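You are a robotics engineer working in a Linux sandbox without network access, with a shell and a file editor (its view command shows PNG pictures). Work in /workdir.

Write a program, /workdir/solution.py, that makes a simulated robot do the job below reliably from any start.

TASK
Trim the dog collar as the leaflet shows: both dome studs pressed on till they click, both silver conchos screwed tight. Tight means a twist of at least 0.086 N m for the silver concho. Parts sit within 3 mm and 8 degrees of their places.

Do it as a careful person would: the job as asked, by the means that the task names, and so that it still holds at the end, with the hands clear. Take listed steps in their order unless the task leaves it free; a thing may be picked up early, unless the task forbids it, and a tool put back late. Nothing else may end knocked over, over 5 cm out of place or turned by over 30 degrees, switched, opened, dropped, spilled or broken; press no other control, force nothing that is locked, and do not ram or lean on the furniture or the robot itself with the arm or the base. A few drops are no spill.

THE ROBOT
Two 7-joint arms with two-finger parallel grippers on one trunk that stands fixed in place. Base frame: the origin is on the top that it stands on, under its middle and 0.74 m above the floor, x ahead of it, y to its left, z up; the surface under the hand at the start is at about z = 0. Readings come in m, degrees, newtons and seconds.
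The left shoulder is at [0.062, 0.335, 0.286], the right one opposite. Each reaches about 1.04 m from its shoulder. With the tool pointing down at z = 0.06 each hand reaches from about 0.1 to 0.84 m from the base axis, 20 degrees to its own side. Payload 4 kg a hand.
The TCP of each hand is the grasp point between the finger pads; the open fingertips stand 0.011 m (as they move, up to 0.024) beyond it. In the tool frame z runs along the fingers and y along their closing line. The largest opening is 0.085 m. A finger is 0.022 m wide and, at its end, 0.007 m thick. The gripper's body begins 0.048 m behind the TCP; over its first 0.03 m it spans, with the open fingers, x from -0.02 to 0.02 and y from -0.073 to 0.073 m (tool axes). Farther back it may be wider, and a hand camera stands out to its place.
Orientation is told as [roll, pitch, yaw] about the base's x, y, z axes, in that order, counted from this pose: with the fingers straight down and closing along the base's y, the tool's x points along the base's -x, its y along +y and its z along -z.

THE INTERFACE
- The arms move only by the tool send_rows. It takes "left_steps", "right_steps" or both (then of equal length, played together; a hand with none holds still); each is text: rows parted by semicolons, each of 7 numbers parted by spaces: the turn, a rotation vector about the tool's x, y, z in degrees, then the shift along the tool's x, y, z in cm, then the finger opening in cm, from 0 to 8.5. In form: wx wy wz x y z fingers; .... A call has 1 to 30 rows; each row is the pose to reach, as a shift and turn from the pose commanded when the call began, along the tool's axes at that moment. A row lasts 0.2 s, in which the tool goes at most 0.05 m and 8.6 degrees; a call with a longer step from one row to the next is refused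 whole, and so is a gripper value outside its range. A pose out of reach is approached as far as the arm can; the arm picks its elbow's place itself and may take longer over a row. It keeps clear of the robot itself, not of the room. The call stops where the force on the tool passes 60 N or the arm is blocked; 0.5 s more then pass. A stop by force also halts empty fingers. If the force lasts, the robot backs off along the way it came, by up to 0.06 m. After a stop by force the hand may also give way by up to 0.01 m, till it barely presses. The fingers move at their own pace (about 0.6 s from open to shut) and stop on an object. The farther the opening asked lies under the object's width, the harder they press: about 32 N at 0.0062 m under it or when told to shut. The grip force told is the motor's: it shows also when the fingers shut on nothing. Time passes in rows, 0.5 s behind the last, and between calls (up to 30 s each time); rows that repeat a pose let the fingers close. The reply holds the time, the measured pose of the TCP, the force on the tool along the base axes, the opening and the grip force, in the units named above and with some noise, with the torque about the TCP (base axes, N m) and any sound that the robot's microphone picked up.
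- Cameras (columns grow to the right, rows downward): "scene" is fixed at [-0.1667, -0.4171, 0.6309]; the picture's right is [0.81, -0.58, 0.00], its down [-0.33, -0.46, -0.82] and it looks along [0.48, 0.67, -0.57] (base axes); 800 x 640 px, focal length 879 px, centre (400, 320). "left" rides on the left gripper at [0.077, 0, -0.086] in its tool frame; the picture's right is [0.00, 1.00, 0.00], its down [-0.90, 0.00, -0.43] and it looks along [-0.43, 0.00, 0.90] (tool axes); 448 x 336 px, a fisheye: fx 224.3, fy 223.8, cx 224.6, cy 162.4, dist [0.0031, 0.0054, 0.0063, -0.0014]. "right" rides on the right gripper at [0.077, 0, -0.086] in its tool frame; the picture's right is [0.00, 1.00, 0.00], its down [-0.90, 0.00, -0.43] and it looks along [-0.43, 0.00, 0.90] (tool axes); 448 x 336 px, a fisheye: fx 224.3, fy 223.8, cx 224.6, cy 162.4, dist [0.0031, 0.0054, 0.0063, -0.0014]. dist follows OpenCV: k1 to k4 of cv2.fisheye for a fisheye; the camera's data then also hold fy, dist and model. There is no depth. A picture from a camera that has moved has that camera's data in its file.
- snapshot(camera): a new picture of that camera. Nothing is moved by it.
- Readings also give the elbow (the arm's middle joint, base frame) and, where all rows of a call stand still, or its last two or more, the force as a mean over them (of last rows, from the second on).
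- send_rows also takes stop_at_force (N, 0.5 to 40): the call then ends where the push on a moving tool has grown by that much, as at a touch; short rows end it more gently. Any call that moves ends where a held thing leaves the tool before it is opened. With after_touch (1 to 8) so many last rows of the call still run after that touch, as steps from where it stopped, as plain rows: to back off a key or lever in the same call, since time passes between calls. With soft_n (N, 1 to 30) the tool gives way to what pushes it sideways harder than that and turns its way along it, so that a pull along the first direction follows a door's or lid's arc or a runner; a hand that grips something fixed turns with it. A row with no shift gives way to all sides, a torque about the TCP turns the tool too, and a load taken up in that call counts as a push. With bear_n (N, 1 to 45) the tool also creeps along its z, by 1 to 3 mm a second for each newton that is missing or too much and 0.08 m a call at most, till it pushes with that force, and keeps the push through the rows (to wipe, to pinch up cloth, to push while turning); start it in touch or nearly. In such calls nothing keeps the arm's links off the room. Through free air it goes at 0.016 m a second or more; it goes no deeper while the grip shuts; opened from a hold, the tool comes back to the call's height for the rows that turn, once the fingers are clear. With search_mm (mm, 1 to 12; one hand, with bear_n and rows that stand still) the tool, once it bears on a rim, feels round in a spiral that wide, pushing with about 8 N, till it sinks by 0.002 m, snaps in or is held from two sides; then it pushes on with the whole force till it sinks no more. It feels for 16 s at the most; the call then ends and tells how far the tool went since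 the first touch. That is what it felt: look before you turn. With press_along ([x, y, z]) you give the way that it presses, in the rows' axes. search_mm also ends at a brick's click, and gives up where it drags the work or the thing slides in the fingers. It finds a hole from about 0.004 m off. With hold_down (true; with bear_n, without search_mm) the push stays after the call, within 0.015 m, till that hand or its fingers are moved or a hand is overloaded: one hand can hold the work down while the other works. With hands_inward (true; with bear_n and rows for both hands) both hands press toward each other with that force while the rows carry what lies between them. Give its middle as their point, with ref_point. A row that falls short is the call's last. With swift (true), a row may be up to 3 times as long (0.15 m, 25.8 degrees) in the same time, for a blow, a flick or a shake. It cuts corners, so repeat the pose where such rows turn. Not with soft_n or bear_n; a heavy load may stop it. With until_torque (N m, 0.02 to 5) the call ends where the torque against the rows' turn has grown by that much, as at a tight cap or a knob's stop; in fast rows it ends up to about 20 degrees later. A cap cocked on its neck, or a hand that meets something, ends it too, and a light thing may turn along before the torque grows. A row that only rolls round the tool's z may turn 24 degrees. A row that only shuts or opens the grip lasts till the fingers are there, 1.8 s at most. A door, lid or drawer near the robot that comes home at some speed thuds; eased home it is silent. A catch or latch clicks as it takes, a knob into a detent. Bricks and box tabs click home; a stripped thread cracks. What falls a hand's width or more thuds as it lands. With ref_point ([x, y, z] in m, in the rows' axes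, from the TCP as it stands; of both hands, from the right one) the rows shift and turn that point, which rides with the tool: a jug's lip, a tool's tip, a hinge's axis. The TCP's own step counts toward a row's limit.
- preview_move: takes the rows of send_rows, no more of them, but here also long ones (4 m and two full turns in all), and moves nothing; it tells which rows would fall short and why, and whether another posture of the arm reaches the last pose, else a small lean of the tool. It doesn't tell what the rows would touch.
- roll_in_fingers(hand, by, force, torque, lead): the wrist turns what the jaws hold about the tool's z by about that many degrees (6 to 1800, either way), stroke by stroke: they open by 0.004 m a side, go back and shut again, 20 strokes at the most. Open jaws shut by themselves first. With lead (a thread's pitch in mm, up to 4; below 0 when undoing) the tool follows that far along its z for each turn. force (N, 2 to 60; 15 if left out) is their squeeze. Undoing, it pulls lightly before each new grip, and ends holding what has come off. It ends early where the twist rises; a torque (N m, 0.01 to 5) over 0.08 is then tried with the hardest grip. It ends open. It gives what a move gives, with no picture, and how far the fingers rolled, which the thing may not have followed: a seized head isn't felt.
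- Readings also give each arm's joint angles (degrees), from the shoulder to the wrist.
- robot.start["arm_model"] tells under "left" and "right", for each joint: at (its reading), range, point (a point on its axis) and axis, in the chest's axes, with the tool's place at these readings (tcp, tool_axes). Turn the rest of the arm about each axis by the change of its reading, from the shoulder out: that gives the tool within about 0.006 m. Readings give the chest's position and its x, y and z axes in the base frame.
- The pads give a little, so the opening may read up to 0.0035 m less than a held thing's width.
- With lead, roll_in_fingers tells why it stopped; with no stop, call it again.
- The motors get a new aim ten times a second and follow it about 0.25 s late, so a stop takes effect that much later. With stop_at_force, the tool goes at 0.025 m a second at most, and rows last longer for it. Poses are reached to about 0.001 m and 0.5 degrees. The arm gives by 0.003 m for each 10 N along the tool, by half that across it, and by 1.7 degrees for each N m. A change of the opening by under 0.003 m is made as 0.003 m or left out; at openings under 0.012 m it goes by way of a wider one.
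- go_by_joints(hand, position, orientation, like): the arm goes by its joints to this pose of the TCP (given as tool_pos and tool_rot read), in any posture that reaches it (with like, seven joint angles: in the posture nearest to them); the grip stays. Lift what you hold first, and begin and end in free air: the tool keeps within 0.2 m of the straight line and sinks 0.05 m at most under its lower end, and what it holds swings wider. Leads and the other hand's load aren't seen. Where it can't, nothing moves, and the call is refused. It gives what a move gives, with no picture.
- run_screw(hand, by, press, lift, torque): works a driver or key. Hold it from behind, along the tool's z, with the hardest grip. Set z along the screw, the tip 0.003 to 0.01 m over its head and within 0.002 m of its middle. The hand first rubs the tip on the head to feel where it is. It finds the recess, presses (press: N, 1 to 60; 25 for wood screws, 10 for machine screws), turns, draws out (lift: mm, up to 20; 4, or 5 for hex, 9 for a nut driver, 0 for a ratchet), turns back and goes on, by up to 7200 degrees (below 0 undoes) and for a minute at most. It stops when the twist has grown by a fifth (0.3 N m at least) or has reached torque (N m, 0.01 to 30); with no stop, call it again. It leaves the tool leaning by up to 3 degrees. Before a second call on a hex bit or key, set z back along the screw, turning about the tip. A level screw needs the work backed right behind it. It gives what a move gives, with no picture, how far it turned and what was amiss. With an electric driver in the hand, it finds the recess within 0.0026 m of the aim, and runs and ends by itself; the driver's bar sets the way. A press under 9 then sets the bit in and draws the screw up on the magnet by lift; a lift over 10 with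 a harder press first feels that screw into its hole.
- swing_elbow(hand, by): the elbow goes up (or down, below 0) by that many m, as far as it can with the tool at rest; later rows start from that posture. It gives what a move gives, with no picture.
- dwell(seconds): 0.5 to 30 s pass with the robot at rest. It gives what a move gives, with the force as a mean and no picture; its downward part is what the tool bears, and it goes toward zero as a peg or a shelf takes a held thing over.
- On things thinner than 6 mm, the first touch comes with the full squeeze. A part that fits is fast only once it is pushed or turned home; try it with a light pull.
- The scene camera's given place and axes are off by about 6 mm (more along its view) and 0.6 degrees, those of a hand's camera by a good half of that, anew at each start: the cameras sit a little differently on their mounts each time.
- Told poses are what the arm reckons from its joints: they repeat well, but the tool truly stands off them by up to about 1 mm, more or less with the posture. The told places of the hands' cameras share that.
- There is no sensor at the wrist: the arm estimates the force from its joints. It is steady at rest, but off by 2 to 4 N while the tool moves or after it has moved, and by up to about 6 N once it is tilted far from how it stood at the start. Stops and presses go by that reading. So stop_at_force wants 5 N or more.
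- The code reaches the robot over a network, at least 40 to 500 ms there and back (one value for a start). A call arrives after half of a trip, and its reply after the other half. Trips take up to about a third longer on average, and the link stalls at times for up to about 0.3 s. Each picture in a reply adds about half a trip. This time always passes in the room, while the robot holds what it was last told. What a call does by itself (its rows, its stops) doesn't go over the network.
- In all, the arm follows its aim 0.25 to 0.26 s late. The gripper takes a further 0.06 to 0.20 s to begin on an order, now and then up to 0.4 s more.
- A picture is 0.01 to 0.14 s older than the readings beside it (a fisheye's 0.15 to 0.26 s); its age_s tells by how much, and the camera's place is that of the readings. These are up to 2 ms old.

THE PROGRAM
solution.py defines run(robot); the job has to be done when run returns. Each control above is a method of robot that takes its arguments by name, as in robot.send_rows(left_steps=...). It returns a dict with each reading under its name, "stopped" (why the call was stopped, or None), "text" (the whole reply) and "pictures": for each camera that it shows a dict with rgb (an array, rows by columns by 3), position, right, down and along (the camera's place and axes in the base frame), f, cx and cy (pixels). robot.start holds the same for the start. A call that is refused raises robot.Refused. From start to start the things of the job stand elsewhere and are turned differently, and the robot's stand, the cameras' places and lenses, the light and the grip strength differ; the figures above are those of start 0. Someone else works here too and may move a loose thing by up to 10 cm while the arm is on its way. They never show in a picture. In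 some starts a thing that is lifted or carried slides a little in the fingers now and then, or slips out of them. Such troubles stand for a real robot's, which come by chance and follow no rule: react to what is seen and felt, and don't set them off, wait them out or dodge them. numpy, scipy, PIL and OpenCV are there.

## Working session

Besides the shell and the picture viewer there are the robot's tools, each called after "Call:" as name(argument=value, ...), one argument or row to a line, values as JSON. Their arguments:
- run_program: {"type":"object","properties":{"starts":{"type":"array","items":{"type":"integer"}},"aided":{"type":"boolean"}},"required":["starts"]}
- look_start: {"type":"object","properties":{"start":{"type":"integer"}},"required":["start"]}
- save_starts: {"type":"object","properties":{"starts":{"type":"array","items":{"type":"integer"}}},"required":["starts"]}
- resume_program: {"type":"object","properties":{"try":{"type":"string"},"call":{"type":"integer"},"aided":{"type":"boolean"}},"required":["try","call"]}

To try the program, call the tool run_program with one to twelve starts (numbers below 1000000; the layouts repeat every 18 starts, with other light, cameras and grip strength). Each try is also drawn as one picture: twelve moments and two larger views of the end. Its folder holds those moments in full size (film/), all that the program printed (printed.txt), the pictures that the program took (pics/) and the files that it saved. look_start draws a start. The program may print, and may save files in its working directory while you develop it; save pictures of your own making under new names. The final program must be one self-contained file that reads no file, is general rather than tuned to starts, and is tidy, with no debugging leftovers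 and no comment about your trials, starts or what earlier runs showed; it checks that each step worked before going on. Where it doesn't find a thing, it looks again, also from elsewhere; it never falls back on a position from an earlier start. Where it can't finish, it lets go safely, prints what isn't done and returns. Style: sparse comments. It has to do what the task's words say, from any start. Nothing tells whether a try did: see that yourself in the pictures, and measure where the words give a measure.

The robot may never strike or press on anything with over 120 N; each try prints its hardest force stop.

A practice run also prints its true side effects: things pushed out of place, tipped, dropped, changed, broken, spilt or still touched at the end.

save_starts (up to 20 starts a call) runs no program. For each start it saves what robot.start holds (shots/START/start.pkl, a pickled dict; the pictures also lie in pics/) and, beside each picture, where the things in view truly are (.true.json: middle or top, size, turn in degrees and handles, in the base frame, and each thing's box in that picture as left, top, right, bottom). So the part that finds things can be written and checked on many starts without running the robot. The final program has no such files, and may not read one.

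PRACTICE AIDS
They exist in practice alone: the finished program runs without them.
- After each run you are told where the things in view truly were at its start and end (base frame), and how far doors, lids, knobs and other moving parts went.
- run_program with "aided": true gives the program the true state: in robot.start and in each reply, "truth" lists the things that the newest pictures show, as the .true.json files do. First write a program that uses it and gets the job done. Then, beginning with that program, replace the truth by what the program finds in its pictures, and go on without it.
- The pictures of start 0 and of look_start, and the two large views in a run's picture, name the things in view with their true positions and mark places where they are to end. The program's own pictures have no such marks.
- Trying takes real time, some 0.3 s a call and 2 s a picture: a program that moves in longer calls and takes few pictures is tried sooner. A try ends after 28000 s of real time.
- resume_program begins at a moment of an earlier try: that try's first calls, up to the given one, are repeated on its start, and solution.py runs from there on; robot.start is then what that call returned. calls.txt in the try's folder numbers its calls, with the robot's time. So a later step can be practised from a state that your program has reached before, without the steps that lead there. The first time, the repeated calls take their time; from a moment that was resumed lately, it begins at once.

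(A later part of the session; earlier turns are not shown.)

Call:
run_program(
  starts=[312,313,314,315,316,317,318,319,320,321,322,323],
  aided=false,
)

```text
start 312: the program ran to its end; ended at 912 s after 458 calls; force stops 0; side effects: none; picture: runs/045_start312/film.png
truly, at the start (base frame, m): dog collar middle [0.258, 0.116, 0.006], turned 100.0 degrees; brass plate middle [0.405, 0.077, 0.018], turned -90.0 degrees; leather rosette middle [0.405, 0.272, 0.019], turned -90.0 degrees; leather rosette middle [0.405, -0.056, 0.019], turned -90.0 degrees; silver concho middle [0.405, 0.207, 0.022], turned 90.0 degrees; dome stud middle [0.405, 0.154, 0.022], turned 90.0 degrees; silver concho middle [0.405, -0.118, 0.022], turned 90.0 degrees; dome stud middle [0.405, 0.0, 0.022], turned 90.0 degrees; collar leaflet middle [0.589, 0.017, 0.133], turned -98.0 degrees; peg board middle [0.405, 0.079, 0.01], turned -90.0 degrees; maul head middle [0.42, -0.295, 0.031], turned -90.0 degrees; leather ring middle [0.33, -0.24, 0.006], turned -90.0 degrees; leather ring middle [0.26, -0.24, 0.006], turned -90.0 degrees; leather ring middle [0.33, -0.31, 0.006], turned -90.0 degrees; leather ring middle [0.26, -0.31, 0.006], turned -90.0 degrees; maul leaflet middle [0.619, -0.45, 0.133], turned -90.0 degrees
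truly, at the end (base frame, m): dog collar middle [0.266, 0.118, 0.006], turned 83.0 degrees; brass plate middle [0.266, 0.122, 0.006], turned 84.0 degrees; leather rosette middle [0.275, 0.198, 0.006], turned -98.0 degrees; leather rosette middle [0.257, 0.046, 0.006], turned -94.0 degrees; silver concho middle [0.275, 0.197, 0.014], turned 170.0 degrees; dome stud middle [0.269, 0.149, 0.013], turned 83.0 degrees; silver concho middle [0.257, 0.046, 0.014], turned 158.0 degrees; dome stud middle [0.263, 0.095, 0.013], turned 83.0 degrees; peg board middle [0.404, 0.079, 0.01], turned -90.0 degrees; leather ring middle [0.26, -0.24, 0.006], turned -90.0 degrees; collar leaflet middle [0.589, 0.017, 0.133], turned -98.0 degrees; leather ring middle [0.33, -0.24, 0.006], turned -90.0 degrees; leather ring middle [0.26, -0.31, 0.006], turned -90.0 degrees; maul head middle [0.42, -0.295, 0.031], turned -90.0 degrees
Looking again: the collar is not as it was
The collar is trimmed.

start 313: the program ran to its end; ended at 1014 s after 481 calls; force stops 0; side effects: none; picture: runs/045_start313/film.png
truly, at the start (base frame, m): dog collar middle [0.238, 0.106, 0.006], turned 98.0 degrees; brass plate middle [0.347, 0.17, 0.018], turned -93.0 degrees; leather rosette middle [0.357, 0.365, 0.019], turned -93.0 degrees; leather rosette middle [0.341, 0.037, 0.019], turned -93.0 degrees; silver concho middle [0.354, 0.3, 0.022], turned 87.0 degrees; dome stud middle [0.351, 0.247, 0.022], turned 87.0 degrees; silver concho middle [0.338, -0.025, 0.022], turned 87.0 degrees; dome stud middle [0.343, 0.093, 0.022], turned 87.0 degrees; peg board middle [0.347, 0.172, 0.01], turned -93.0 degrees; collar leaflet middle [0.594, -0.013, 0.133], turned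 -89.0 degrees; leather ring middle [0.33, -0.24, 0.006], turned -90.0 degrees; leather ring middle [0.26, -0.24, 0.006], turned -90.0 degrees; maul head middle [0.42, -0.295, 0.031], turned -90.0 degrees; leather ring middle [0.33, -0.31, 0.006], turned -90.0 degrees
truly, at the end (base frame, m): dog collar middle [0.222, 0.11, 0.006], turned 87.0 degrees; brass plate middle [0.222, 0.114, 0.006], turned 88.0 degrees; leather rosette middle [0.226, 0.19, 0.006], turned -93.0 degrees; leather rosette middle [0.219, 0.038, 0.006], turned -92.0 degrees; silver concho middle [0.226, 0.189, 0.014], turned 161.0 degrees; dome stud middle [0.223, 0.141, 0.013], turned 87.0 degrees; silver concho middle [0.219, 0.038, 0.014], turned 161.0 degrees; dome stud middle [0.221, 0.087, 0.013], turned 87.0 degrees; peg board middle [0.347, 0.172, 0.01], turned -93.0 degrees; leather ring middle [0.26, -0.24, 0.006], turned -90.0 degrees; leather ring middle [0.33, -0.24, 0.006], turned -90.0 degrees; collar leaflet middle [0.594, -0.013, 0.133], turned -89.0 degrees; leather ring middle [0.26, -0.31, 0.006], turned -90.0 degrees; leather ring middle [0.33, -0.31, 0.006], turned -90.0 degrees; maul head middle [0.42, -0.295, 0.031], turned -90.0 degrees
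Looking again: the collar is not as it was
The collar is trimmed.

start 314: the program ran to its end; ended at 845 s after 414 calls; force stops 0; side effects: none; picture: runs/045_start314/film.png
truly, at the start (base frame, m): dog collar middle [0.22, 0.062, 0.006], turned 124.0 degrees; brass plate middle [0.405, 0.077, 0.018], turned -90.0 degrees; leather rosette middle [0.405, 0.272, 0.019], turned -90.0 degrees; leather rosette middle [0.405, -0.056, 0.019], turned -90.0 degrees; silver concho middle [0.405, 0.207, 0.022], turned 90.0 degrees; dome stud middle [0.405, 0.154, 0.022], turned 90.0 degrees; silver concho middle [0.405, -0.118, 0.022], turned 90.0 degrees; dome stud middle [0.405, 0.0, 0.022], turned 90.0 degrees; collar leaflet middle [0.562, 0.159, 0.133], turned -89.0 degrees; peg board middle [0.405, 0.079, 0.01], turned -90.0 degrees; leather ring middle [0.33, -0.24, 0.006], turned -90.0 degrees; leather ring middle [0.26, -0.24, 0.006], turned -90.0 degrees; maul head middle [0.42, -0.295, 0.031], turned -90.0 degrees; leather ring middle [0.33, -0.31, 0.006], turned -90.0 degrees; leather ring middle [0.26, -0.31, 0.006], turned -90.0 degrees
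truly, at the end (base frame, m): dog collar middle [0.228, 0.069, 0.006], turned 121.0 degrees; brass plate middle [0.226, 0.072, 0.006], turned 121.0 degrees; leather rosette middle [0.187, 0.137, 0.006], turned -60.0 degrees; leather rosette middle [0.265, 0.006, 0.006], turned -58.0 degrees; silver concho middle [0.186, 0.136, 0.014], turned -157.0 degrees; dome stud middle [0.212, 0.095, 0.013], turned 121.0 degrees; silver concho middle [0.265, 0.007, 0.014], turned -160.0 degrees; dome stud middle [0.24, 0.048, 0.013], turned 121.0 degrees; peg board middle [0.405, 0.079, 0.01], turned -90.0 degrees; leather ring middle [0.26, -0.24, 0.006], turned -90.0 degrees; leather ring middle [0.33, -0.24, 0.006], turned -90.0 degrees; collar leaflet middle [0.562, 0.159, 0.133], turned -89.0 degrees; maul head middle [0.42, -0.295, 0.031], turned -90.0 degrees
The collar is trimmed.

start 315: the program ran to its end; ended at 968 s after 527 calls; force stops 0; side effects: none; picture: runs/045_start315/film.png
truly, at the start (base frame, m): dog collar middle [0.191, 0.037, 0.006], turned -112.0 degrees; brass plate middle [0.376, 0.077, 0.018], turned -92.0 degrees; leather rosette middle [0.382, 0.272, 0.019], turned -92.0 degrees; leather rosette middle [0.373, -0.056, 0.019], turned -92.0 degrees; silver concho middle [0.38, 0.207, 0.022], turned 88.0 degrees; dome stud middle [0.379, 0.154, 0.022], turned 88.0 degrees; silver concho middle [0.371, -0.118, 0.022], turned 88.0 degrees; dome stud middle [0.374, 0.0, 0.022], turned 88.0 degrees; collar leaflet middle [0.571, 0.018, 0.133], turned -90.0 degrees; peg board middle [0.376, 0.08, 0.01], turned -92.0 degrees; leather ring middle [0.33, -0.24, 0.006], turned -90.0 degrees; maul head middle [0.42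, -0.295, 0.031], turned -90.0 degrees; leather ring middle [0.26, -0.24, 0.006], turned -90.0 degrees; leather ring middle [0.33, -0.31, 0.006], turned -90.0 degrees; leather ring middle [0.26, -0.31, 0.006], turned -90.0 degrees
truly, at the end (base frame, m): dog collar middle [0.194, 0.038, 0.006], turned -116.0 degrees; brass plate middle [0.192, 0.035, 0.006], turned -116.0 degrees; leather rosette middle [0.226, 0.103, 0.006], turned -116.0 degrees; leather rosette middle [0.159, -0.034, 0.006], turned -117.0 degrees; silver concho middle [0.226, 0.103, 0.014], turned 140.0 degrees; dome stud middle [0.204, 0.059, 0.013], turned 63.0 degrees; silver concho middle [0.159, -0.034, 0.014], turned 153.0 degrees; dome stud middle [0.18, 0.01, 0.013], turned 50.0 degrees; peg board middle [0.377, 0.08, 0.01], turned -92.0 degrees; collar leaflet middle [0.571, 0.018, 0.133], turned -90.0 degrees; leather ring middle [0.26, -0.24, 0.006], turned -90.0 degrees; leather ring middle [0.33, -0.24, 0.006], turned -90.0 degrees
Looking again: the right arm fell short (stopped in row 5 (right hand): the held thing left the tool; the commanded pose is now the measured one)
Looking again: the concho is not where it seemed to be
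The collar is trimmed.

start 316: the program ran to its end; ended at 760 s after 410 calls; force stops 0; side effects: none; picture: runs/045_start316/film.png
truly, at the start (base frame, m): dog collar middle [0.237, 0.083, 0.006], turned -73.0 degrees; brass plate middle [0.376, 0.191, 0.018], turned -91.0 degrees; leather rosette middle [0.379, 0.386, 0.019], turned -91.0 degrees; leather rosette middle [0.374, 0.058, 0.019], turned -91.0 degrees; silver concho middle [0.378, 0.321, 0.022], turned 89.0 degrees; dome stud middle [0.377, 0.268, 0.022], turned 89.0 degrees; silver concho middle [0.373, -0.004, 0.022], turned 89.0 degrees; dome stud middle [0.375, 0.114, 0.022], turned 89.0 degrees; peg board middle [0.376, 0.194, 0.01], turned -91.0 degrees; collar leaflet middle [0.559, 0.205, 0.133], turned -92.0 degrees; leather ring middle [0.33, -0.24, 0.006], turned -90.0 degrees; leather ring middle [0.26, -0.24, 0.006], turned -90.0 degrees; maul head middle [0.42, -0.295, 0.031], turned -90.0 degrees
truly, at the end (base frame, m): dog collar middle [0.238, 0.088, 0.006], turned -78.0 degrees; brass plate middle [0.239, 0.085, 0.006], turned -78.0 degrees; leather rosette middle [0.223, 0.159, 0.006], turned -79.0 degrees; leather rosette middle [0.254, 0.01, 0.006], turned -80.0 degrees; silver concho middle [0.223, 0.159, 0.014], turned -179.0 degrees; dome stud middle [0.233, 0.111, 0.013], turned 102.0 degrees; silver concho middle [0.254, 0.01, 0.014], turned -178.0 degrees; dome stud middle [0.244, 0.058, 0.013], turned 102.0 degrees; peg board middle [0.376, 0.194, 0.01], turned -91.0 degrees; collar leaflet middle [0.559, 0.205, 0.133], turned -92.0 degrees; leather ring middle [0.26, -0.24, 0.006], turned -90.0 degrees
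The collar is trimmed.

start 317: the program ran to its end; ended at 821 s after 417 calls; force stops 0; side effects: none; picture: runs/045_start317/film.png
truly, at the start (base frame, m): dog collar middle [0.289, 0.07, 0.006], turned 79.0 degrees; brass plate middle [0.408, 0.054, 0.018], turned -90.0 degrees; leather rosette middle [0.407, 0.249, 0.019], turned -90.0 degrees; leather rosette middle [0.408, -0.079, 0.019], turned -90.0 degrees; silver concho middle [0.408, 0.184, 0.022], turned 90.0 degrees; dome stud middle [0.408, 0.131, 0.022], turned 90.0 degrees; silver concho middle [0.408, -0.141, 0.022], turned 90.0 degrees; dome stud middle [0.408, -0.023, 0.022], turned 90.0 degrees; collar leaflet middle [0.585, 0.145, 0.133], turned -82.0 degrees; peg board middle [0.408, 0.056, 0.01], turned -90.0 degrees; maul head middle [0.42, -0.295, 0.031], turned -90.0 degrees; leather ring middle [0.33, -0.24, 0.006], turned -90.0 degrees; leather ring middle [0.26, -0.24, 0.006], turned -90.0 degrees; leather ring middle [0.33, -0.31, 0.006], turned -90.0 degrees; leather ring middle [0.26, -0.31, 0.006], turned -90.0 degrees
truly, at the end (base frame, m): dog collar middle [0.289, 0.072, 0.006], turned 78.0 degrees; brass plate middle [0.289, 0.075, 0.006], turned 78.0 degrees; leather rosette middle [0.306, 0.149, 0.006], turned -98.0 degrees; leather rosette middle [0.274, 0.0, 0.006], turned -102.0 degrees; silver concho middle [0.306, 0.149, 0.014], turned 154.0 degrees; dome stud middle [0.295, 0.101, 0.013], turned 78.0 degrees; silver concho middle [0.274, 0.001, 0.014], turned 150.0 degrees; dome stud middle [0.284, 0.049, 0.013], turned 77.0 degrees; peg board middle [0.408, 0.056, 0.01], turned -90.0 degrees; leather ring middle [0.26,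 -0.24, 0.006], turned -90.0 degrees; leather ring middle [0.33, -0.24, 0.006], turned -90.0 degrees; collar leaflet middle [0.585, 0.145, 0.133], turned -82.0 degrees; leather ring middle [0.26, -0.31, 0.006], turned -90.0 degrees; leather ring middle [0.33, -0.31, 0.006], turned -90.0 degrees; maul head middle [0.42, -0.295, 0.031], turned -90.0 degrees
The collar is trimmed.

start 318: the program ran to its end; ended at 833 s after 408 calls; force stops 0; side effects: none; picture: runs/045_start318/film.png
truly, at the start (base frame, m): dog collar middle [0.19, 0.097, 0.006], turned -79.0 degrees; brass plate middle [0.332, 0.11, 0.018], turned -93.0 degrees; leather rosette middle [0.341, 0.305, 0.019], turned -93.0 degrees; leather rosette middle [0.325, -0.023, 0.019], turned -93.0 degrees; silver concho middle [0.338, 0.24, 0.022], turned 87.0 degrees; dome stud middle [0.336, 0.187, 0.022], turned 87.0 degrees; silver concho middle [0.322, -0.085, 0.022], turned 87.0 degrees; dome stud middle [0.328, 0.033, 0.022], turned 87.0 degrees; collar leaflet middle [0.501, -0.006, 0.133], turned -94.0 degrees; peg board middle [0.332, 0.113, 0.01], turned -93.0 degrees; leather ring middle [0.23, -0.24, 0.006], turned -90.0 degrees; maul head middle [0.32, -0.295, 0.031], turned -90.0 degrees; leather ring middle [0.16, -0.24, 0.006], turned -90.0 degrees
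truly, at the end (base frame, m): dog collar middle [0.194, 0.101, 0.006], turned -80.0 degrees; brass plate middle [0.194, 0.098, 0.006], turned -81.0 degrees; leather rosette middle [0.182, 0.173, 0.006], turned -76.0 degrees; leather rosette middle [0.207, 0.023, 0.006], turned -80.0 degrees; silver concho middle [0.182, 0.173, 0.014], turned -167.0 degrees; dome stud middle [0.19, 0.124, 0.013], turned 99.0 degrees; silver concho middle [0.207, 0.023, 0.014], turned 179.0 degrees; dome stud middle [0.199, 0.071, 0.013], turned 99.0 degrees; peg board middle [0.332, 0.113, 0.01], turned -93.0 degrees; collar leaflet middle [0.501, -0.006, 0.133], turned -94.0 degrees
The collar is trimmed.

start 319: the program ran to its end; ended at 836 s after 456 calls; force stops 0; side effects: none; picture: runs/045_start319/film.png
truly, at the start (base frame, m): dog collar middle [0.293, 0.111, 0.006], turned 82.0 degrees; brass plate middle [0.412, 0.088, 0.018], turned -88.0 degrees; leather rosette middle [0.406, 0.283, 0.019], turned -88.0 degrees; leather rosette middle [0.416, -0.045, 0.019], turned -88.0 degrees; silver concho middle [0.408, 0.218, 0.022], turned 92.0 degrees; dome stud middle [0.41, 0.165, 0.022], turned 92.0 degrees; silver concho middle [0.418, -0.107, 0.022], turned 92.0 degrees; dome stud middle [0.415, 0.011, 0.022], turned 92.0 degrees; peg board middle [0.412, 0.09, 0.01], turned -88.0 degrees; collar leaflet middle [0.584, 0.081, 0.133], turned -91.0 degrees; leather ring middle [0.33, -0.24, 0.006], turned -90.0 degrees; leather ring middle [0.26, -0.24, 0.006], turned -90.0 degrees; maul head middle [0.42, -0.295, 0.031], turned -90.0 degrees; leather ring middle [0.33, -0.31, 0.006], turned -90.0 degrees; leather ring middle [0.26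, -0.31, 0.006], turned -90.0 degrees
truly, at the end (base frame, m): dog collar middle [0.302, 0.112, 0.006], turned 80.0 degrees; brass plate middle [0.303, 0.116, 0.006], turned 80.0 degrees; leather rosette middle [0.316, 0.191, 0.006], turned -101.0 degrees; leather rosette middle [0.289, 0.041, 0.006], turned -99.0 degrees; silver concho middle [0.316, 0.19, 0.014], turned 150.0 degrees; dome stud middle [0.307, 0.142, 0.013], turned 80.0 degrees; silver concho middle [0.288, 0.041, 0.014], turned 147.0 degrees; dome stud middle [0.297, 0.089, 0.013], turned 79.0 degrees; peg board middle [0.413, 0.09, 0.01], turned -88.0 degrees; collar leaflet middle [0.584, 0.081, 0.133], turned -91.0 degrees; leather ring middle [0.26, -0.24, 0.006], turned -90.0 degrees; leather ring middle [0.33, -0.24, 0.006], turned -90.0 degrees; maul head middle [0.42, -0.295, 0.031], turned -90.0 degrees; leather ring middle [0.26, -0.31, 0.006], turned -90.0 degrees; leather ring middle [0.33, -0.31, 0.006], turned -90.0 degrees
The collar is trimmed.

start 320: the program ran to its end; ended at 933 s after 485 calls; force stops 0; side effects: none; picture: runs/045_start320/film.png
truly, at the start (base frame, m): dog collar middle [0.291, 0.026, 0.006], turned -82.0 degrees; brass plate middle [0.409, 0.089, 0.018], turned -87.0 degrees; leather rosette middle [0.398, 0.283, 0.019], turned -87.0 degrees; leather rosette middle [0.416, -0.044, 0.019], turned -87.0 degrees; silver concho middle [0.402, 0.219, 0.022], turned 93.0 degrees; dome stud middle [0.405, 0.166, 0.022], turned 93.0 degrees; silver concho middle [0.42, -0.106, 0.022], turned 93.0 degrees; dome stud middle [0.413, 0.012, 0.022], turned 93.0 degrees; peg board middle [0.409, 0.091, 0.01], turned -87.0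 degrees; collar leaflet middle [0.582, 0.145, 0.133], turned -95.0 degrees; leather ring middle [0.33, -0.24, 0.006], turned -90.0 degrees; leather ring middle [0.26, -0.24, 0.006], turned -90.0 degrees; maul head middle [0.42, -0.295, 0.031], turned -90.0 degrees; leather ring middle [0.33, -0.31, 0.006], turned -90.0 degrees; leather ring middle [0.26, -0.31, 0.006], turned -90.0 degrees
truly, at the end (base frame, m): dog collar middle [0.294, 0.031, 0.006], turned -75.0 degrees; brass plate middle [0.295, 0.028, 0.006], turned -75.0 degrees; leather rosette middle [0.276, 0.101, 0.006], turned -75.0 degrees; leather rosette middle [0.314, -0.046, 0.006], turned -78.0 degrees; silver concho middle [0.275, 0.101, 0.014], turned -134.0 degrees; dome stud middle [0.288, 0.054, 0.013], turned 106.0 degrees; silver concho middle [0.314, -0.046, 0.014], turned 177.0 degrees; dome stud middle [0.302, 0.002, 0.013], turned 105.0 degrees; peg board middle [0.408, 0.091, 0.01], turned -87.0 degrees; collar leaflet middle [0.582, 0.145, 0.133], turned -95.0 degrees; leather ring middle [0.26, -0.24, 0.006], turned -90.0 degrees; leather ring middle [0.33, -0.24, 0.006], turned -90.0 degrees
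Looking again: the right arm fell short (stopped in row 5 (right hand): the held thing left the tool; the commanded pose is now the measured one)
The collar is trimmed.

start 321: the program ran to its end; ended at 1105 s after 517 calls; force stops 0; side effects: none; picture: runs/045_start321/film.png
truly, at the start (base frame, m): dog collar middle [0.264, 0.201, 0.006], turned 92.0 degrees; brass plate middle [0.371, 0.099, 0.018], turned -97.0 degrees; leather rosette middle [0.394, 0.293, 0.019], turned -97.0 degrees; leather rosette middle [0.355, -0.033, 0.019], turned -97.0 degrees; silver concho middle [0.386, 0.228, 0.022], turned 83.0 degrees; dome stud middle [0.38, 0.176, 0.022], turned 83.0 degrees; silver concho middle [0.348, -0.094, 0.022], turned 83.0 degrees; dome stud middle [0.362, 0.023, 0.022], turned 83.0 degrees; peg board middle [0.371, 0.102, 0.01], turned -97.0 degrees; collar leaflet middle [0.587, 0.189, 0.133], turned -95.0 degrees; leather ring middle [0.33, -0.24, 0.006], turned -90.0 degrees; leather ring middle [0.26, -0.24, 0.006], turned -90.0 degrees; maul head middle [0.42, -0.295, 0.031], turned -90.0 degrees; leather ring middle [0.33, -0.31, 0.006], turned -90.0 degrees; leather ring middle [0.26, -0.31, 0.006], turned -90.0 degrees
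truly, at the end (base frame, m): dog collar middle [0.266, 0.22, 0.006], turned 54.0 degrees; brass plate middle [0.268, 0.223, 0.006], turned 53.0 degrees; leather rosette middle [0.313, 0.284, 0.006], turned -126.0 degrees; leather rosette middle [0.223, 0.161, 0.006], turned -127.0 degrees; silver concho middle [0.313, 0.284, 0.014], turned 140.0 degrees; dome stud middle [0.284, 0.244, 0.013], turned 53.0 degrees; silver concho middle [0.223, 0.162, 0.014], turned 115.0 degrees; dome stud middle [0.252, 0.201, 0.013], turned 53.0 degrees; peg board middle [0.403, 0.092, 0.01], turned -105.0 degrees; collar leaflet middle [0.587, 0.189, 0.133], turned -95.0 degrees; leather ring middle [0.26, -0.24, 0.006], turned -90.0 degrees
Looking again: the concho is not tight
The collar is trimmed.

start 322: the program ran to its end; ended at 941 s after 511 calls; force stops 0; side effects: none; picture: runs/045_start322/film.png
truly, at the start (base frame, m): dog collar middle [0.205, 0.396, 0.006], turned -82.0 degrees; brass plate middle [0.352, 0.265, 0.018], turned -87.0 degrees; leather rosette middle [0.34, 0.46, 0.019], turned -87.0 degrees; leather rosette middle [0.359, 0.133, 0.019], turned -87.0 degrees; silver concho middle [0.344, 0.395, 0.022], turned 93.0 degrees; dome stud middle [0.347, 0.342, 0.022], turned 93.0 degrees; silver concho middle [0.363, 0.071, 0.022], turned 93.0 degrees; dome stud middle [0.356, 0.188, 0.022], turned 93.0 degrees; maul head middle [0.32, -0.095, 0.031], turned -90.0 degrees; collar leaflet middle [0.521, 0.204, 0.133], turned -88.0 degrees; leather ring middle [0.23, -0.04, 0.006], turned -90.0 degrees; leather ring middle [0.23, -0.11, 0.006], turned -90.0 degrees; peg board middle [0.351, 0.268, 0.01], turned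 -87.0 degrees; leather ring middle [0.16, -0.04, 0.006], turned -90.0 degrees; maul leaflet middle [0.519, -0.25, 0.133], turned -90.0 degrees; leather ring middle [0.16, -0.11, 0.006], turned -90.0 degrees
truly, at the end (base frame, m): dog collar middle [0.222, 0.271, 0.006], turned -89.0 degrees; brass plate middle [0.222, 0.268, 0.006], turned -89.0 degrees; leather rosette middle [0.221, 0.344, 0.006], turned -89.0 degrees; leather rosette middle [0.224, 0.192, 0.006], turned -89.0 degrees; silver concho middle [0.221, 0.344, 0.014], turned 173.0 degrees; dome stud middle [0.222, 0.295, 0.013], turned 91.0 degrees; silver concho middle [0.224, 0.192, 0.014], turned 171.0 degrees; dome stud middle [0.223, 0.241, 0.013], turned 91.0 degrees; peg board middle [0.351, 0.268, 0.01], turned -87.0 degrees; collar leaflet middle [0.521, 0.204, 0.133], turned -88.0 degrees; leather ring middle [0.23, -0.04, 0.006], turned -90.0 degrees; leather ring middle [0.16, -0.04, 0.006], turned -90.0 degrees
Looking again: the plate is not on its place
Looking again: the collar is not as it was
The collar is trimmed.

start 323: the program ran to its end; ended at 1475 s after 645 calls; force stops 0; side effects: none; picture: runs/045_start323/film.png
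truly, at the start (base frame, m): dog collar middle [0.247, 0.101, 0.006], turned -106.0 degrees; brass plate middle [0.383, 0.031, 0.018], turned -92.0 degrees; leather rosette middle [0.39, 0.226, 0.019], turned -92.0 degrees; leather rosette middle [0.378, -0.102, 0.019], turned -92.0 degrees; silver concho middle [0.387, 0.161, 0.022], turned 88.0 degrees; dome stud middle [0.386, 0.108, 0.022], turned 88.0 degrees; silver concho middle [0.376, -0.164, 0.022], turned 88.0 degrees; dome stud middle [0.38, -0.046, 0.022], turned 88.0 degrees; collar leaflet middle [0.578, 0.029, 0.133], turned -86.0 degrees; peg board middle [0.383, 0.034, 0.01], turned -92.0 degrees; maul head middle [0.42, -0.295, 0.031], turned -90.0 degrees; leather ring middle [0.33, -0.24, 0.006], turned -90.0 degrees; leather ring middle [0.26, -0.24, 0.006], turned -90.0 degrees; leather ring middle [0.33, -0.31, 0.006], turned -90.0 degrees; leather ring middle [0.26, -0.31, 0.006], turned -90.0 degrees
truly, at the end (base frame, m): dog collar middle [0.243, 0.11, 0.006], turned -118.0 degrees; brass plate middle [0.242, 0.107, 0.006], turned -117.0 degrees; leather rosette middle [0.277, 0.174, 0.006], turned -116.0 degrees; leather rosette middle [0.207, 0.039, 0.006], turned -117.0 degrees; silver concho middle [0.277, 0.174, 0.014], turned 64.0 degrees; dome stud middle [0.254, 0.131, 0.013], turned 62.0 degrees; silver concho middle [0.207, 0.039, 0.014], turned 131.0 degrees; dome stud middle [0.229, 0.083, 0.013], turned 62.0 degrees; peg board middle [0.384, 0.034, 0.01], turned -92.0 degrees; collar leaflet middle [0.578, 0.029, 0.133], turned -86.0 degrees
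Looking again: the right arm fell short (stopped in row 5 (right hand): the held thing left the tool; the commanded pose is now the measured one)
Looking again: the concho is not in the fingers
Looking again: the concho is not in the fingers
Looking again: the concho had to be slid clear
The collar is trimmed.
```

```bash
cd /workdir && cat build.sh && wc -l src/*.py && cat src/d_job.py
```

```text
#!/bin/bash
cd /workdir
if [ "$1" = final ]; then cat src/a_motion.py src/b_vision.py src/c_bench.py src/d_job.py | grep -v '#D$' > solution.py
else cat src/a_motion.py src/b_vision.py src/c_bench.py src/d_job.py src/dbg.py > solution.py; fi
python3 -c "import ast;ast.parse(open('solution.py').read())" && (python3 -m pyflakes solution.py 2>/dev/null; true)
  185 src/a_motion.py
  465 src/b_vision.py
  348 src/c_bench.py
  416 src/d_job.py
   41 src/dbg.py
   33 src/t_collect.py
   78 src/t_drop.py
   42 src/t_edge.py
   23 src/t_fault.py
   12 src/t_flip.py
   27 src/t_off.py
   41 src/t_slip.py
   32 src/t_twist.py
   23 src/t_x.py
 1766 total
TIGHT = 0.086
THREAD, PITCH = 2050.0, 0.8 * MM
BEAR_DOWN = 4.5 * MM
FIRM_GRIP, LIGHT_GRIP, LOOSE_GRIP = 0.0175, 0.0195, 0.033


@dataclass
class Grip:
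    """Where the hand takes a part; righting is the change of lean that would then stand it up."""
    place: np.ndarray
    yaw: float
    lean: float
    width: float
    righting: float
    grounded: bool


@dataclass
class Hold:
    """A part in the fingers: the middle of its foot and its corners in the tool's axes, its yaw from the tool's."""
    kind: Kind
    grip: Grip
    foot: np.ndarray
    corners: np.ndarray
    twist: float


class Job:
    def __init__(self, robot):
        self.arm, self.idle = Arm(robot, "right"), Arm(robot, "left")
        self.bench = Bench(self.arm, self.idle)
        self.hold, self.offered, self.turned = None, set(), {STEEL_POST: 0.0, -STEEL_POST: 0.0}
        self.missed_grips, self.dice = 0, np.random.default_rng(0)

    def choose(self, kind, x):
        """The loose part that lies on the same side as its place."""
        parts = [part for part in self.bench.loose if part.kind is kind]
        if not parts:
            self.bench.decoys.clear()
            raise Trouble(f"no {kind.name} is to be seen")
        side = np.sign(self.bench.on_collar(x)[1] - self.bench.collar[1])
        return max(parts, key=lambda part: side * part.pose[1])

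    def ways_to_grip(self, part):
        """Cost, yaw, width and the greatest offset from the middle of each way."""
        bench, kind = self.bench, part.kind
        if kind is PLATE:
            best = part.pose[3] + bench.along_collar() - bench.collar[3]
            by_sides = [(0.0, best, 22.0, 24), (0.5, best + 180, 22.0, 24)]
            return by_sides + [(4.0, best + turn, 72.0, 12) for turn in (90, -90)]
        best = part.way + 180 if kind.domed and part.tilt % 180 > 10 else bench.board[3]
        yaws = part.pose[3] + np.arange(0, 360, 30) if kind is ROSETTE else best + np.arange(0, 360, 15)
        return [(abs(wrap(yaw - best)) / 90, yaw, kind.width, 7) for yaw in yaws]

    def plan_grip(self, part):
        """The grip at which both fingers get well down beside a part; after a miss, some other good one."""
        bench, kind, axis = self.bench, part.kind, part.turn()[:, 2]
        grid = floor_grid(part.pose, (0.06, 0.06), 0.0, 0.5 * MM)
        relief, wall = bench.relief(grid, part), part.locate(kind.wall / 2 * MM * UP)
        grid, relief, plans = grid[relief > 0], relief[relief > 0], []
        shares = np.array([0] if part.on_peg else [0, 0.25, -0.25, 0.5, -0.5, 1, -1])
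        for cost, yaw, width, offset in self.ways_to_grip(part):
            slant, fall = abs(axis @ heading(yaw + 90)), axis @ heading(yaw)
            righting = np.degrees(np.arctan2(1e-6 - fall, axis[2])) * kind.domed
            wanted_lean = -np.clip(righting - 75, 0, 30)
            for shift in shares * offset if slant < 0.3 or not kind.domed else ():
                low_side = wall[2] - (slant * width / 2 + fall * shift * (not kind.domed)) * MM
                wanted = low_side - 5 * MM if part.tilt else part.pose[2] + kind.tips * MM
                middle = wall + (shift - 0.15 * wanted_lean) * MM * heading(yaw)
                along, across = (abs((grid - middle) @ heading(yaw + a)) / MM for a in (0, 90))
                floor = relief[(along < 12) & (across > width / 2) & (across < width / 2 + 14.5)].max(initial=0.0)
                tips = max(wanted, floor)
                place = lambda yaw, lean: (at(middle, max(tips, floor + 0.011 * abs(np.sin(np.radians(lean)))))
                                           - finger_reach(width * MM) * tool_axes(yaw, lean)[:, 2])
                lean = bench.least_lean(place, yaw, wanted_lean)
                overlap = (low_side - tips) / MM + kind.wall / 2
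                if lean is not None and overlap > 1:
                    grip = Grip(place(yaw, lean), wrap(yaw), lean, width, righting, floor > low_side - 2.5 * MM)
                    flaws = (tips - wanted) / MM + 8 * slant + 0.15 * abs(shift) + 0.1 * abs(lean - wanted_lean)
                    risks = 3 * max(3 - overlap, 0) + 5 * (righting < -45)
                    plans.append((cost + flaws + risks + self.dice.normal(0, 0.6 * self.missed_grips), grip))
        return min(plans, key=lambda plan: plan[0])[1] if plans else None

    def drag_clear(self, part):
        """Press lightly on a part with the shut fingers and slide it away from what hems it in."""
        arm, bench, corners = self.arm, self.bench, part.corners()
        top, grid = at(part.pose, corners[:, 2].max()), floor_grid(part.pose, (0.1, 0.1), 0.0, MM)
        relief = bench.relief(grid, part)
        yaw = part.pose[3] % 180 - 180 if part.kind is PLATE else bench.along_collar()

        def cost(shift):
            in_the_way = [relief[heights(grid, [corners + f * shift]) > 0].max() for f in (0.3, 0.6, 1)]
            return np.mean(in_the_way) + relief[distance(grid, top + shift) < 0.05].mean()

        shifts = [length * heading(a) for length in (0.015, 0.025, 0.035) for a in range(0, 360, 15)]
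        shifts = [s for s in shifts if min(bench.room(top + f * s + finger_reach(0.0) * UP, yaw) for f in (0, 1)) > 0]
        if not shifts or part.pose[2] > 0.015 or relief[distance(grid, top) < 0.012].max() > top[2]:
            return
        bench.travel(at(top, LOOK_HEIGHT), yaw, 0.0, 0.0)
        arm.feel(top[2], 0.008, MM)
        for shift in (np.zeros(3), min(shifts, key=cost)):
            arm.bear(7, shift)
            note("drag", shift, arm.tips(), arm.force / 1e3, tr(part.kind.name, arm.pos), tr("collar", bench.collar))  #D
        bench.seen_last[part.kind] = np.r_[at(arm.pos, 0.0), part.pose[3]]
        arm.rise(LOOK_HEIGHT)
        raise Trouble(f"the {part.kind.name} had to be slid clear")

    def pick(self, part):
        arm, bench, kind = self.arm, self.bench, part.kind
        grip = self.plan_grip(part)
        if grip and not part.tilt:
            bench.examine(part, grip.yaw, (kind.width + 13) * MM)
            grip = self.plan_grip(part)
        self.missed_grips += 1
        if grip is None or self.missed_grips % 3 == 0:
            self.drag_clear(part)
        if grip is None:
            raise Trouble(f"the {kind.name} cannot be gripped where it lies")
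        bench.travel(at(grip.place, LOOK_HEIGHT), grip.yaw, grip.lean, (grip.width + 13) * MM)
        arm.go(at(grip.place, 0.066))
        arm.robot.tag = "hover " + kind.name  #D
        solids = {"part": (part.corners() - part.pose[:3], kind.tint)}
        check = Fit(arm.look(), solids, np.r_[part.pose[:3], 0.0]).refine((6, 2, 0), [10 * MM, 10 * MM, 0.0, 0.0])
        note("hover", grip.yaw, grip.lean, grip.width, grip.righting, grip.grounded, check.quality(), (check.pose - part.pose)[:2])  #D
        if check.quality() < 0.45 or distance(check.pose, part.pose) > 5 * MM:
            raise Trouble(f"the {kind.name} has been moved")
        arm.settle(grip.place + 4 * MM * UP, grip.yaw, grip.lean, 0.4 * MM)
        arm.fingers(min((grip.width + 7) * MM, arm.opening) if grip.width > 60 else arm.opening)
        arm.lower(arm.pos[2] - grip.place[2] + 2.5 * MM * grip.grounded)
        arm.fingers((grip.width + 5) * MM)
        held = (np.vstack([part.pose[:3], part.corners()]) - arm.pos) @ arm.axes
        arm.fingers(0.0)
        note("grip", held[0], arm.width, arm.grip, arm.pos - grip.place)  #D
        if abs(arm.width - grip.width * MM) > 2 * MM:
            raise Trouble(f"the {kind.name} is not in the fingers")
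        self.hold = Hold(kind, grip, held[0] * [1, 0, 1], held[1:], part.pose[3] - grip.yaw)
        self.missed_grips = 0
        bench.loose.remove(part)
        arm.lower(-0.005 - 2.5 * MM * grip.grounded)

    def foot(self):
        return self.arm.pos + self.arm.axes @ self.hold.foot

    def lowest(self):
        return min(self.arm.tips(), self.arm.pos[2] + (self.hold.corners @ self.arm.axes[2]).min())

    def carry(self, point, yaw):
        """Bring the held part over a point, just clear of what stands on the way."""
        arm, hold = self.arm, self.hold
        goal = point - tool_axes(yaw, hold.grip.lean) @ hold.foot
        grid = floor_grid((arm.pos + goal) / 2, abs(arm.pos - goal)[:2] / 2 + 0.06, 0.0, 2 * MM)
        highest = max(self.bench.relief(grid)[distance(grid, self.foot(), point) < 0.055].max(), 0.02)
        height = arm.pos[2] + highest + 4 * MM - self.lowest()
        self.bench.travel(at(goal, max(height, arm.pos[2])), yaw, hold.grip.lean)

    def let_go(self, margin=6.0):
        width, self.hold = self.hold.grip.width, None
        self.arm.fingers((width + margin) * MM)
        self.arm.lower(-0.012)
        self.arm.rise(LOOK_HEIGHT)

    def set_down(self):
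        """Lay the held part on the bare bench, as nearly upright as the hand can lean."""
        arm, bench, hold = self.arm, self.bench, self.hold
        arm.rise(arm.pos[2] + 0.025 - self.lowest())
        arm.robot.tag = "spot"  #D
        view = arm.look()
        view.hide(arm.pos + hold.corners @ arm.axes.T)
        upright = np.clip(hold.grip.lean + hold.grip.righting * (hold.grip.righting > 10), -10, 55)
        yaws = (-65.0, -90.0, -45.0) if hold.kind.domed else (arm.yaw, wrap(-90.0 - hold.twist))
        for lean, yaw in product((upright, 0.8 * upright, 0.0), yaws):
            spot = bench.free_spot(bench.views, self.foot(), yaw + hold.twist * (hold.kind is PLATE), lean, view)
            if spot is not None:
                self.carry(spot, yaw)
                arm.go(at(spot - tool_axes(yaw, lean) @ hold.foot, arm.pos[2]), yaw, lean)
                break
        floor = bench.relief(floor_grid(self.foot(), (0.025, 0.025), 0.0, MM)).max()
        arm.lower(self.lowest() - floor - 3 * MM, step=4 * MM)
        arm.lower(self.lowest() - floor - MM)
        note("set down", spot, yaw, lean, self.foot(), arm.tips(), self.lowest())  #D
        bench.seen_last[hold.kind] = np.r_[self.foot(), arm.yaw + hold.twist]
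        self.let_go(8.0)
        return bench.add(hold.kind, bench.seen_last[hold.kind])

    def take(self, kind, x):
        """Get a part upright into the fingers; False if it turns out to sit on its screw already."""
        part = self.choose(kind, x)
        for _ in range(5):
            if not part.on_peg:
                self.bench.study(part)
            if kind is CONCHO and part.tilt < 30 and distance(part.pose, self.bench.on_collar(x)) < 2.5 * MM:
                return False
            self.offered.add((kind, x))
            self.pick(part)
            if not part.tilt and self.hold.grip.width == kind.width and distance(part.pose, self.arm.pos) < 0.018:
                return True
            part = self.set_down()
            self.bench.look_at_place(kind, x)
        raise Trouble(f"the {kind.name} does not stay upright")

    def bring_over(self, x):
        """Carry the part over its post and see that neither has shifted; gives the hand's yaw."""
        arm, bench, hold = self.arm, self.bench, self.hold
        yaw = bench.along_collar()
        if hold.kind is PLATE and bench.room(bench.on_collar(x, 35), bench.collar[3] - hold.twist, hold.grip.lean) > 0:
            yaw = wrap(bench.collar[3] - hold.twist)
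        self.carry(bench.on_collar(x), yaw)
        arm.robot.tag = "over " + hold.kind.name  #D
        view, pose = arm.look(), np.r_[self.foot(), arm.yaw]
        held = fit_part(view, hold.kind, pose)
        slid = (arm.axes.T @ (held.pose - pose)[:3])[0]
        view.hide(placed(hold.kind.solid, held.pose))
        note("over", held.quality(), slid * 1e3, tr(hold.kind.name, pose, arm))  #D
        bench.check_unmoved(view, x)
        if abs(slid) > 3 * MM:
            raise Trouble(f"the {hold.kind.name} has slid in the fingers")
        hold.foot[0] += 0.4 * slid
        return yaw

    def find_post(self, x, yaw):
        """Lower the part onto its post, trying round about while it meets the post's top."""
        arm, hold, kind = self.arm, self.hold, self.hold.kind
        goal = self.bench.on_collar(x, kind.post_top + 2.5) - tool_axes(yaw, hold.grip.lean) @ hold.foot
        rings = [(0.0, 0)] + [(1.2, a) for a in (0, 180, 90, 270)] + [(2.1, a) for a in (0, 180, 55, 235, 125, 305)]
        for radius, angle in rings:
            arm.settle(goal + radius * MM * heading(yaw + angle), yaw, hold.grip.lean)
            miss = arm.axes.T @ (arm.pos - goal)  #D
            arm.lower(self.foot()[2] - (kind.post_top - 3.3) * MM, step=MM)
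            depth = kind.post_top - self.foot()[2] / MM
            note("probe", kind.name, miss[:2], "depth", depth, arm.force / 1e3, arm.heard)  #D
            if depth > 1.8 or kind is CONCHO:
                return
            arm.lower(-0.007)
            if depth < -1.5:
                break
        raise Trouble(f"the {kind.name} does not go onto its post")

    def put_on(self, x):
        arm, kind = self.arm, self.hold.kind
        yaw = self.bring_over(x)
        self.turned[x] = 0.0
        self.find_post(x, yaw)
        if kind in (PLATE, ROSETTE):
            floor = STRAP_TOP * MM * (kind is PLATE)
            arm.lower(max(0.0, min(arm.tips() - floor, self.foot()[2] - kind.seat * MM) - MM))
        self.bench.seen_last[kind] = np.r_[self.foot(), arm.yaw + self.hold.twist]
        self.let_go()

    def press_until_click(self):
        arm = self.arm
        arm.heard.clear()
        for force in (20, 32, 45):
            arm.bear(force)
            note("bear", force, arm.pos, arm.force / 1e3, arm.heard)  #D
            if any("snap" in line or "click" in line for line in arm.heard):
                return True
        return False

    def feel_top(self, kind, x):
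        """How far a part stands proud of its seat, as the fingertips feel it."""
        bench = self.bench
        bench.travel(at(bench.on_collar(x), LOOK_HEIGHT), bench.along_collar(), 0.0, 0.013 * (kind is ROSETTE))
        return self.arm.feel((kind.seat + kind.height) * MM, 0.011, 0.003)

    def press_home(self, kind, x):
        """Press on a part with the fingertips and feel that it lies on its seat."""
        arm = self.arm
        proud, clicked = self.feel_top(kind, x), False
        note("home", kind.name, proud * 1e3)  #D
        if kind is STUD and -2 * MM < proud < 3.5 * MM:
            clicked = self.press_until_click()
            arm.rise(arm.pos[2] + 0.01)
            proud = arm.feel((kind.seat + kind.height) * MM, 0.008, 0.003)
            note("home", kind.name, proud * 1e3)  #D
        arm.rise(LOOK_HEIGHT)
        if not -2 * MM < proud < (0.4 if kind is STUD and not clicked else 1.5) * MM:
            self.offered.discard((kind, x))
            raise Trouble(f"the {kind.name} does not lie on its seat")

    def stroke(self, place, yaw, turn, squeeze):
        """Turn the concho, bearing down so that the collar stays put; gives the rise of the twist."""
        arm, down = self.arm, place - BEAR_DOWN * UP
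        arc = lambda a, b: [tool_axes(c) for c in np.linspace(a, b, int(abs(a - b) / 22) + 2)]
        arm.play([(place, axes, LOOSE_GRIP) for axes in arc(yaw + wrap(arm.yaw - yaw), yaw) + [tool_axes(yaw)]]
                 + [(pos, tool_axes(yaw), squeeze) for pos in (place, place, down, down)])
        if arm.stopped or abs(arm.width - CONCHO.width * MM) > 2.5 * MM:
            raise Trouble("the concho is not in the fingers")
        before = arm.torque[2]
        arm.play([(down, axes, squeeze) for axes in arc(yaw, yaw - turn)[1:]], until_torque=0.45)
        rise = arm.torque[2] - before
        note("stroke", f"{rise:.2f} {wrap(yaw - arm.yaw):.0f} g{arm.grip:.0f} F{arm.force[2]:.0f}", tr("concho", place), tr("collar", place)[-12:], arm.heard[-1:])  #D
        arm.fingers(LOOSE_GRIP)
        return rise

    def screw_tight(self, x):
        """Run the concho down its thread, then turn on till the pads slip at well over the twist asked."""
        arm, bench = self.arm, self.bench
        place = bench.on_collar(x, CONCHO.seat + 1.4) + finger_reach(CONCHO.width * MM) * UP
        middle = arm.azimuth(place) - 180
        yaws = [a for a in np.arange(middle + 60, middle - 100, -5) if bench.room(place, a) > 0]
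        if len(yaws) < 12:
            raise Trouble("the concho is out of reach")
        yaw, span = yaws[0], min(yaws[0] - yaws[-1], 120)
        bench.travel(at(place, LOOK_HEIGHT), yaw, 0.0, 0.036)
        arm.settle(place + 0.012 * UP, yaw, 0.0, 0.5 * MM)
        arm.lower(arm.pos[2] - place[2], step=3 * MM)
        while self.turned[x] < THREAD - 10:
            self.stroke(place, yaw, min(span, THREAD - self.turned[x]), LIGHT_GRIP)
            self.turned[x] += max(wrap(yaw - arm.yaw), 5)
        twists, tight = [], False
        while not tight and len(twists) < 20:
            turn, start = 30 + 6 * (len(twists) % 5), yaw - (span - 54) * (len(twists) % 2)
            hardest = len(twists) >= 10
            twists.append(self.stroke(place, start, turn, 0.0 if hardest else FIRM_GRIP))
            steady = len(twists) >= 5 and np.mean(twists[-5:]) > 1.45 * TIGHT
            tight = steady or (hardest and twists[-1] > 3.5 * TIGHT)
        proud = self.feel_top(CONCHO, x)
        note("screwed", np.round(twists, 2).tolist(), proud * 1e3)  #D
        arm.rise(LOOK_HEIGHT)
        if not tight or abs(proud) > 1.5 * MM:
            self.turned[x] = max(THREAD - 360 * (proud + 0.5 * MM) / PITCH, 0.0)
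            raise Trouble("the concho is not tight")

    def bring_within_reach(self):
        """Slide the collar over the bench if the hand could not work on it where it lies."""
        arm, bench = self.arm, self.bench
        if bench.elbow_room(bench.collar) > 0:
            return
        shift, yaw = bench.better_place(), bench.along_collar()
        if shift is None:
            raise Trouble("there is no room to work on the collar")
        for x in (0, -100, 105, 135, -157, 165, 190):
            place = bench.on_collar(x, 0.8) + finger_reach(0.032) * UP
            grid = floor_grid(place, (0.04, 0.04), 0.0, MM)
            beside = bench.relief(grid, bench.collar)[distance(grid, place) < 0.036].max()
            if beside == 0 and min(bench.room(place + f * shift, yaw) for f in (0, 0.3, 0.6, 1)) > 0.005:
                break
        else:
            raise Trouble("the collar is out of reach")
        bench.travel(at(place, LOOK_HEIGHT), yaw, 0.0, 0.043)
        bench.check_unmoved(arm.look(), x)
        arm.go(place + 0.012 * UP)
        arm.lower(arm.pos[2] - place[2], step=3 * MM)
        arm.fingers(0.0)
        if abs(arm.width - 0.032) > 3 * MM:
            raise Trouble("the collar is not in the fingers")
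        arm.go(at(arm.pos + shift, place[2] + 0.5 * MM), step=0.012)
        arm.fingers(0.043)
        bench.collar = bench.collar + np.r_[at(arm.pos - place, 0.0), 0.0]
        note("slid", bench.collar, bench.elbow_room(bench.collar), tr("collar", bench.collar))  #D
        arm.rise(LOOK_HEIGHT)

    def fit(self, kind, x):
        bench = self.bench
        if not (bench.look_at_place(kind, x) and (kind, x) in self.offered) and self.take(kind, x):
            self.put_on(x)
            if not bench.look_at_place(kind, x) and kind is not STUD:
                raise Trouble(f"the {kind.name} is not on its place")
        if kind is CONCHO:
            self.screw_tight(x)
        else:
            self.press_home(kind, x)
        bench.fitted.append((kind, x))
        note("FITTED", kind.name, x, tr(kind.name, bench.on_collar(x)))  #D
        bench.loose = [part for part in bench.loose if part.on_peg or distance(part.pose, bench.on_collar(x)) > 0.02]

    def free_the_hand(self):
        """Put down what is still held, but leave a concho on its screw, and lift the hand."""
        arm, hold = self.arm, self.hold
        if hold:
            self.bench.seen_last[hold.kind] = np.r_[self.foot(), arm.yaw + hold.twist]
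            on_screw = hold.kind is CONCHO and min(
                np.linalg.norm(self.foot() - self.bench.on_collar(x, 12.0)) for x in self.turned) < 3 * MM
            if arm.width > (hold.grip.width - 4) * MM and not on_screw:
                self.set_down()
                return
        self.hold = None
        for opening in (arm.opening, min(arm.width + 8 * MM, 0.085)):
            arm.play([(arm.pos + 0.7 * MM * UP, arm.aim_axes, opening)] * 2)
        arm.rise(LOOK_HEIGHT)

    def undone(self):
        return [item for item in ORDER if item not in self.bench.fitted]

    def work(self):
        setbacks, lost = 0, True
        while self.undone() and setbacks < 12:
            try:
                if self.idle.pos[2] < 0.65:
                    self.idle.park()
                if lost:
                    self.free_the_hand()
                    self.bench.look_round()
                    self.bring_within_reach()
                self.fit(*self.undone()[0])
                setbacks, lost = 0, False
            except (Trouble, self.arm.robot.Refused) as trouble:
                print("Looking again:", trouble)
                note("TROUBLE", trouble)  #D
                setbacks, lost = setbacks + 1, True
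                self.bench.in_doubt = self.undone()[0][0] if self.bench.views else None
        self.free_the_hand()
        self.arm.rise(0.2)


def run(robot):
    robot = Spy(robot); ROBOT.append(robot)  #D
    job = Job(robot)
    try:
        job.work()
    except (Trouble, robot.Refused) as trouble:
        print("Stopped:", trouble)
    finally:  #D
        dump()  #D
    left = [kind.name for kind, _ in job.undone()]
    print("Not done: " + ", ".join(left) if left else "The collar is trimmed.")
```

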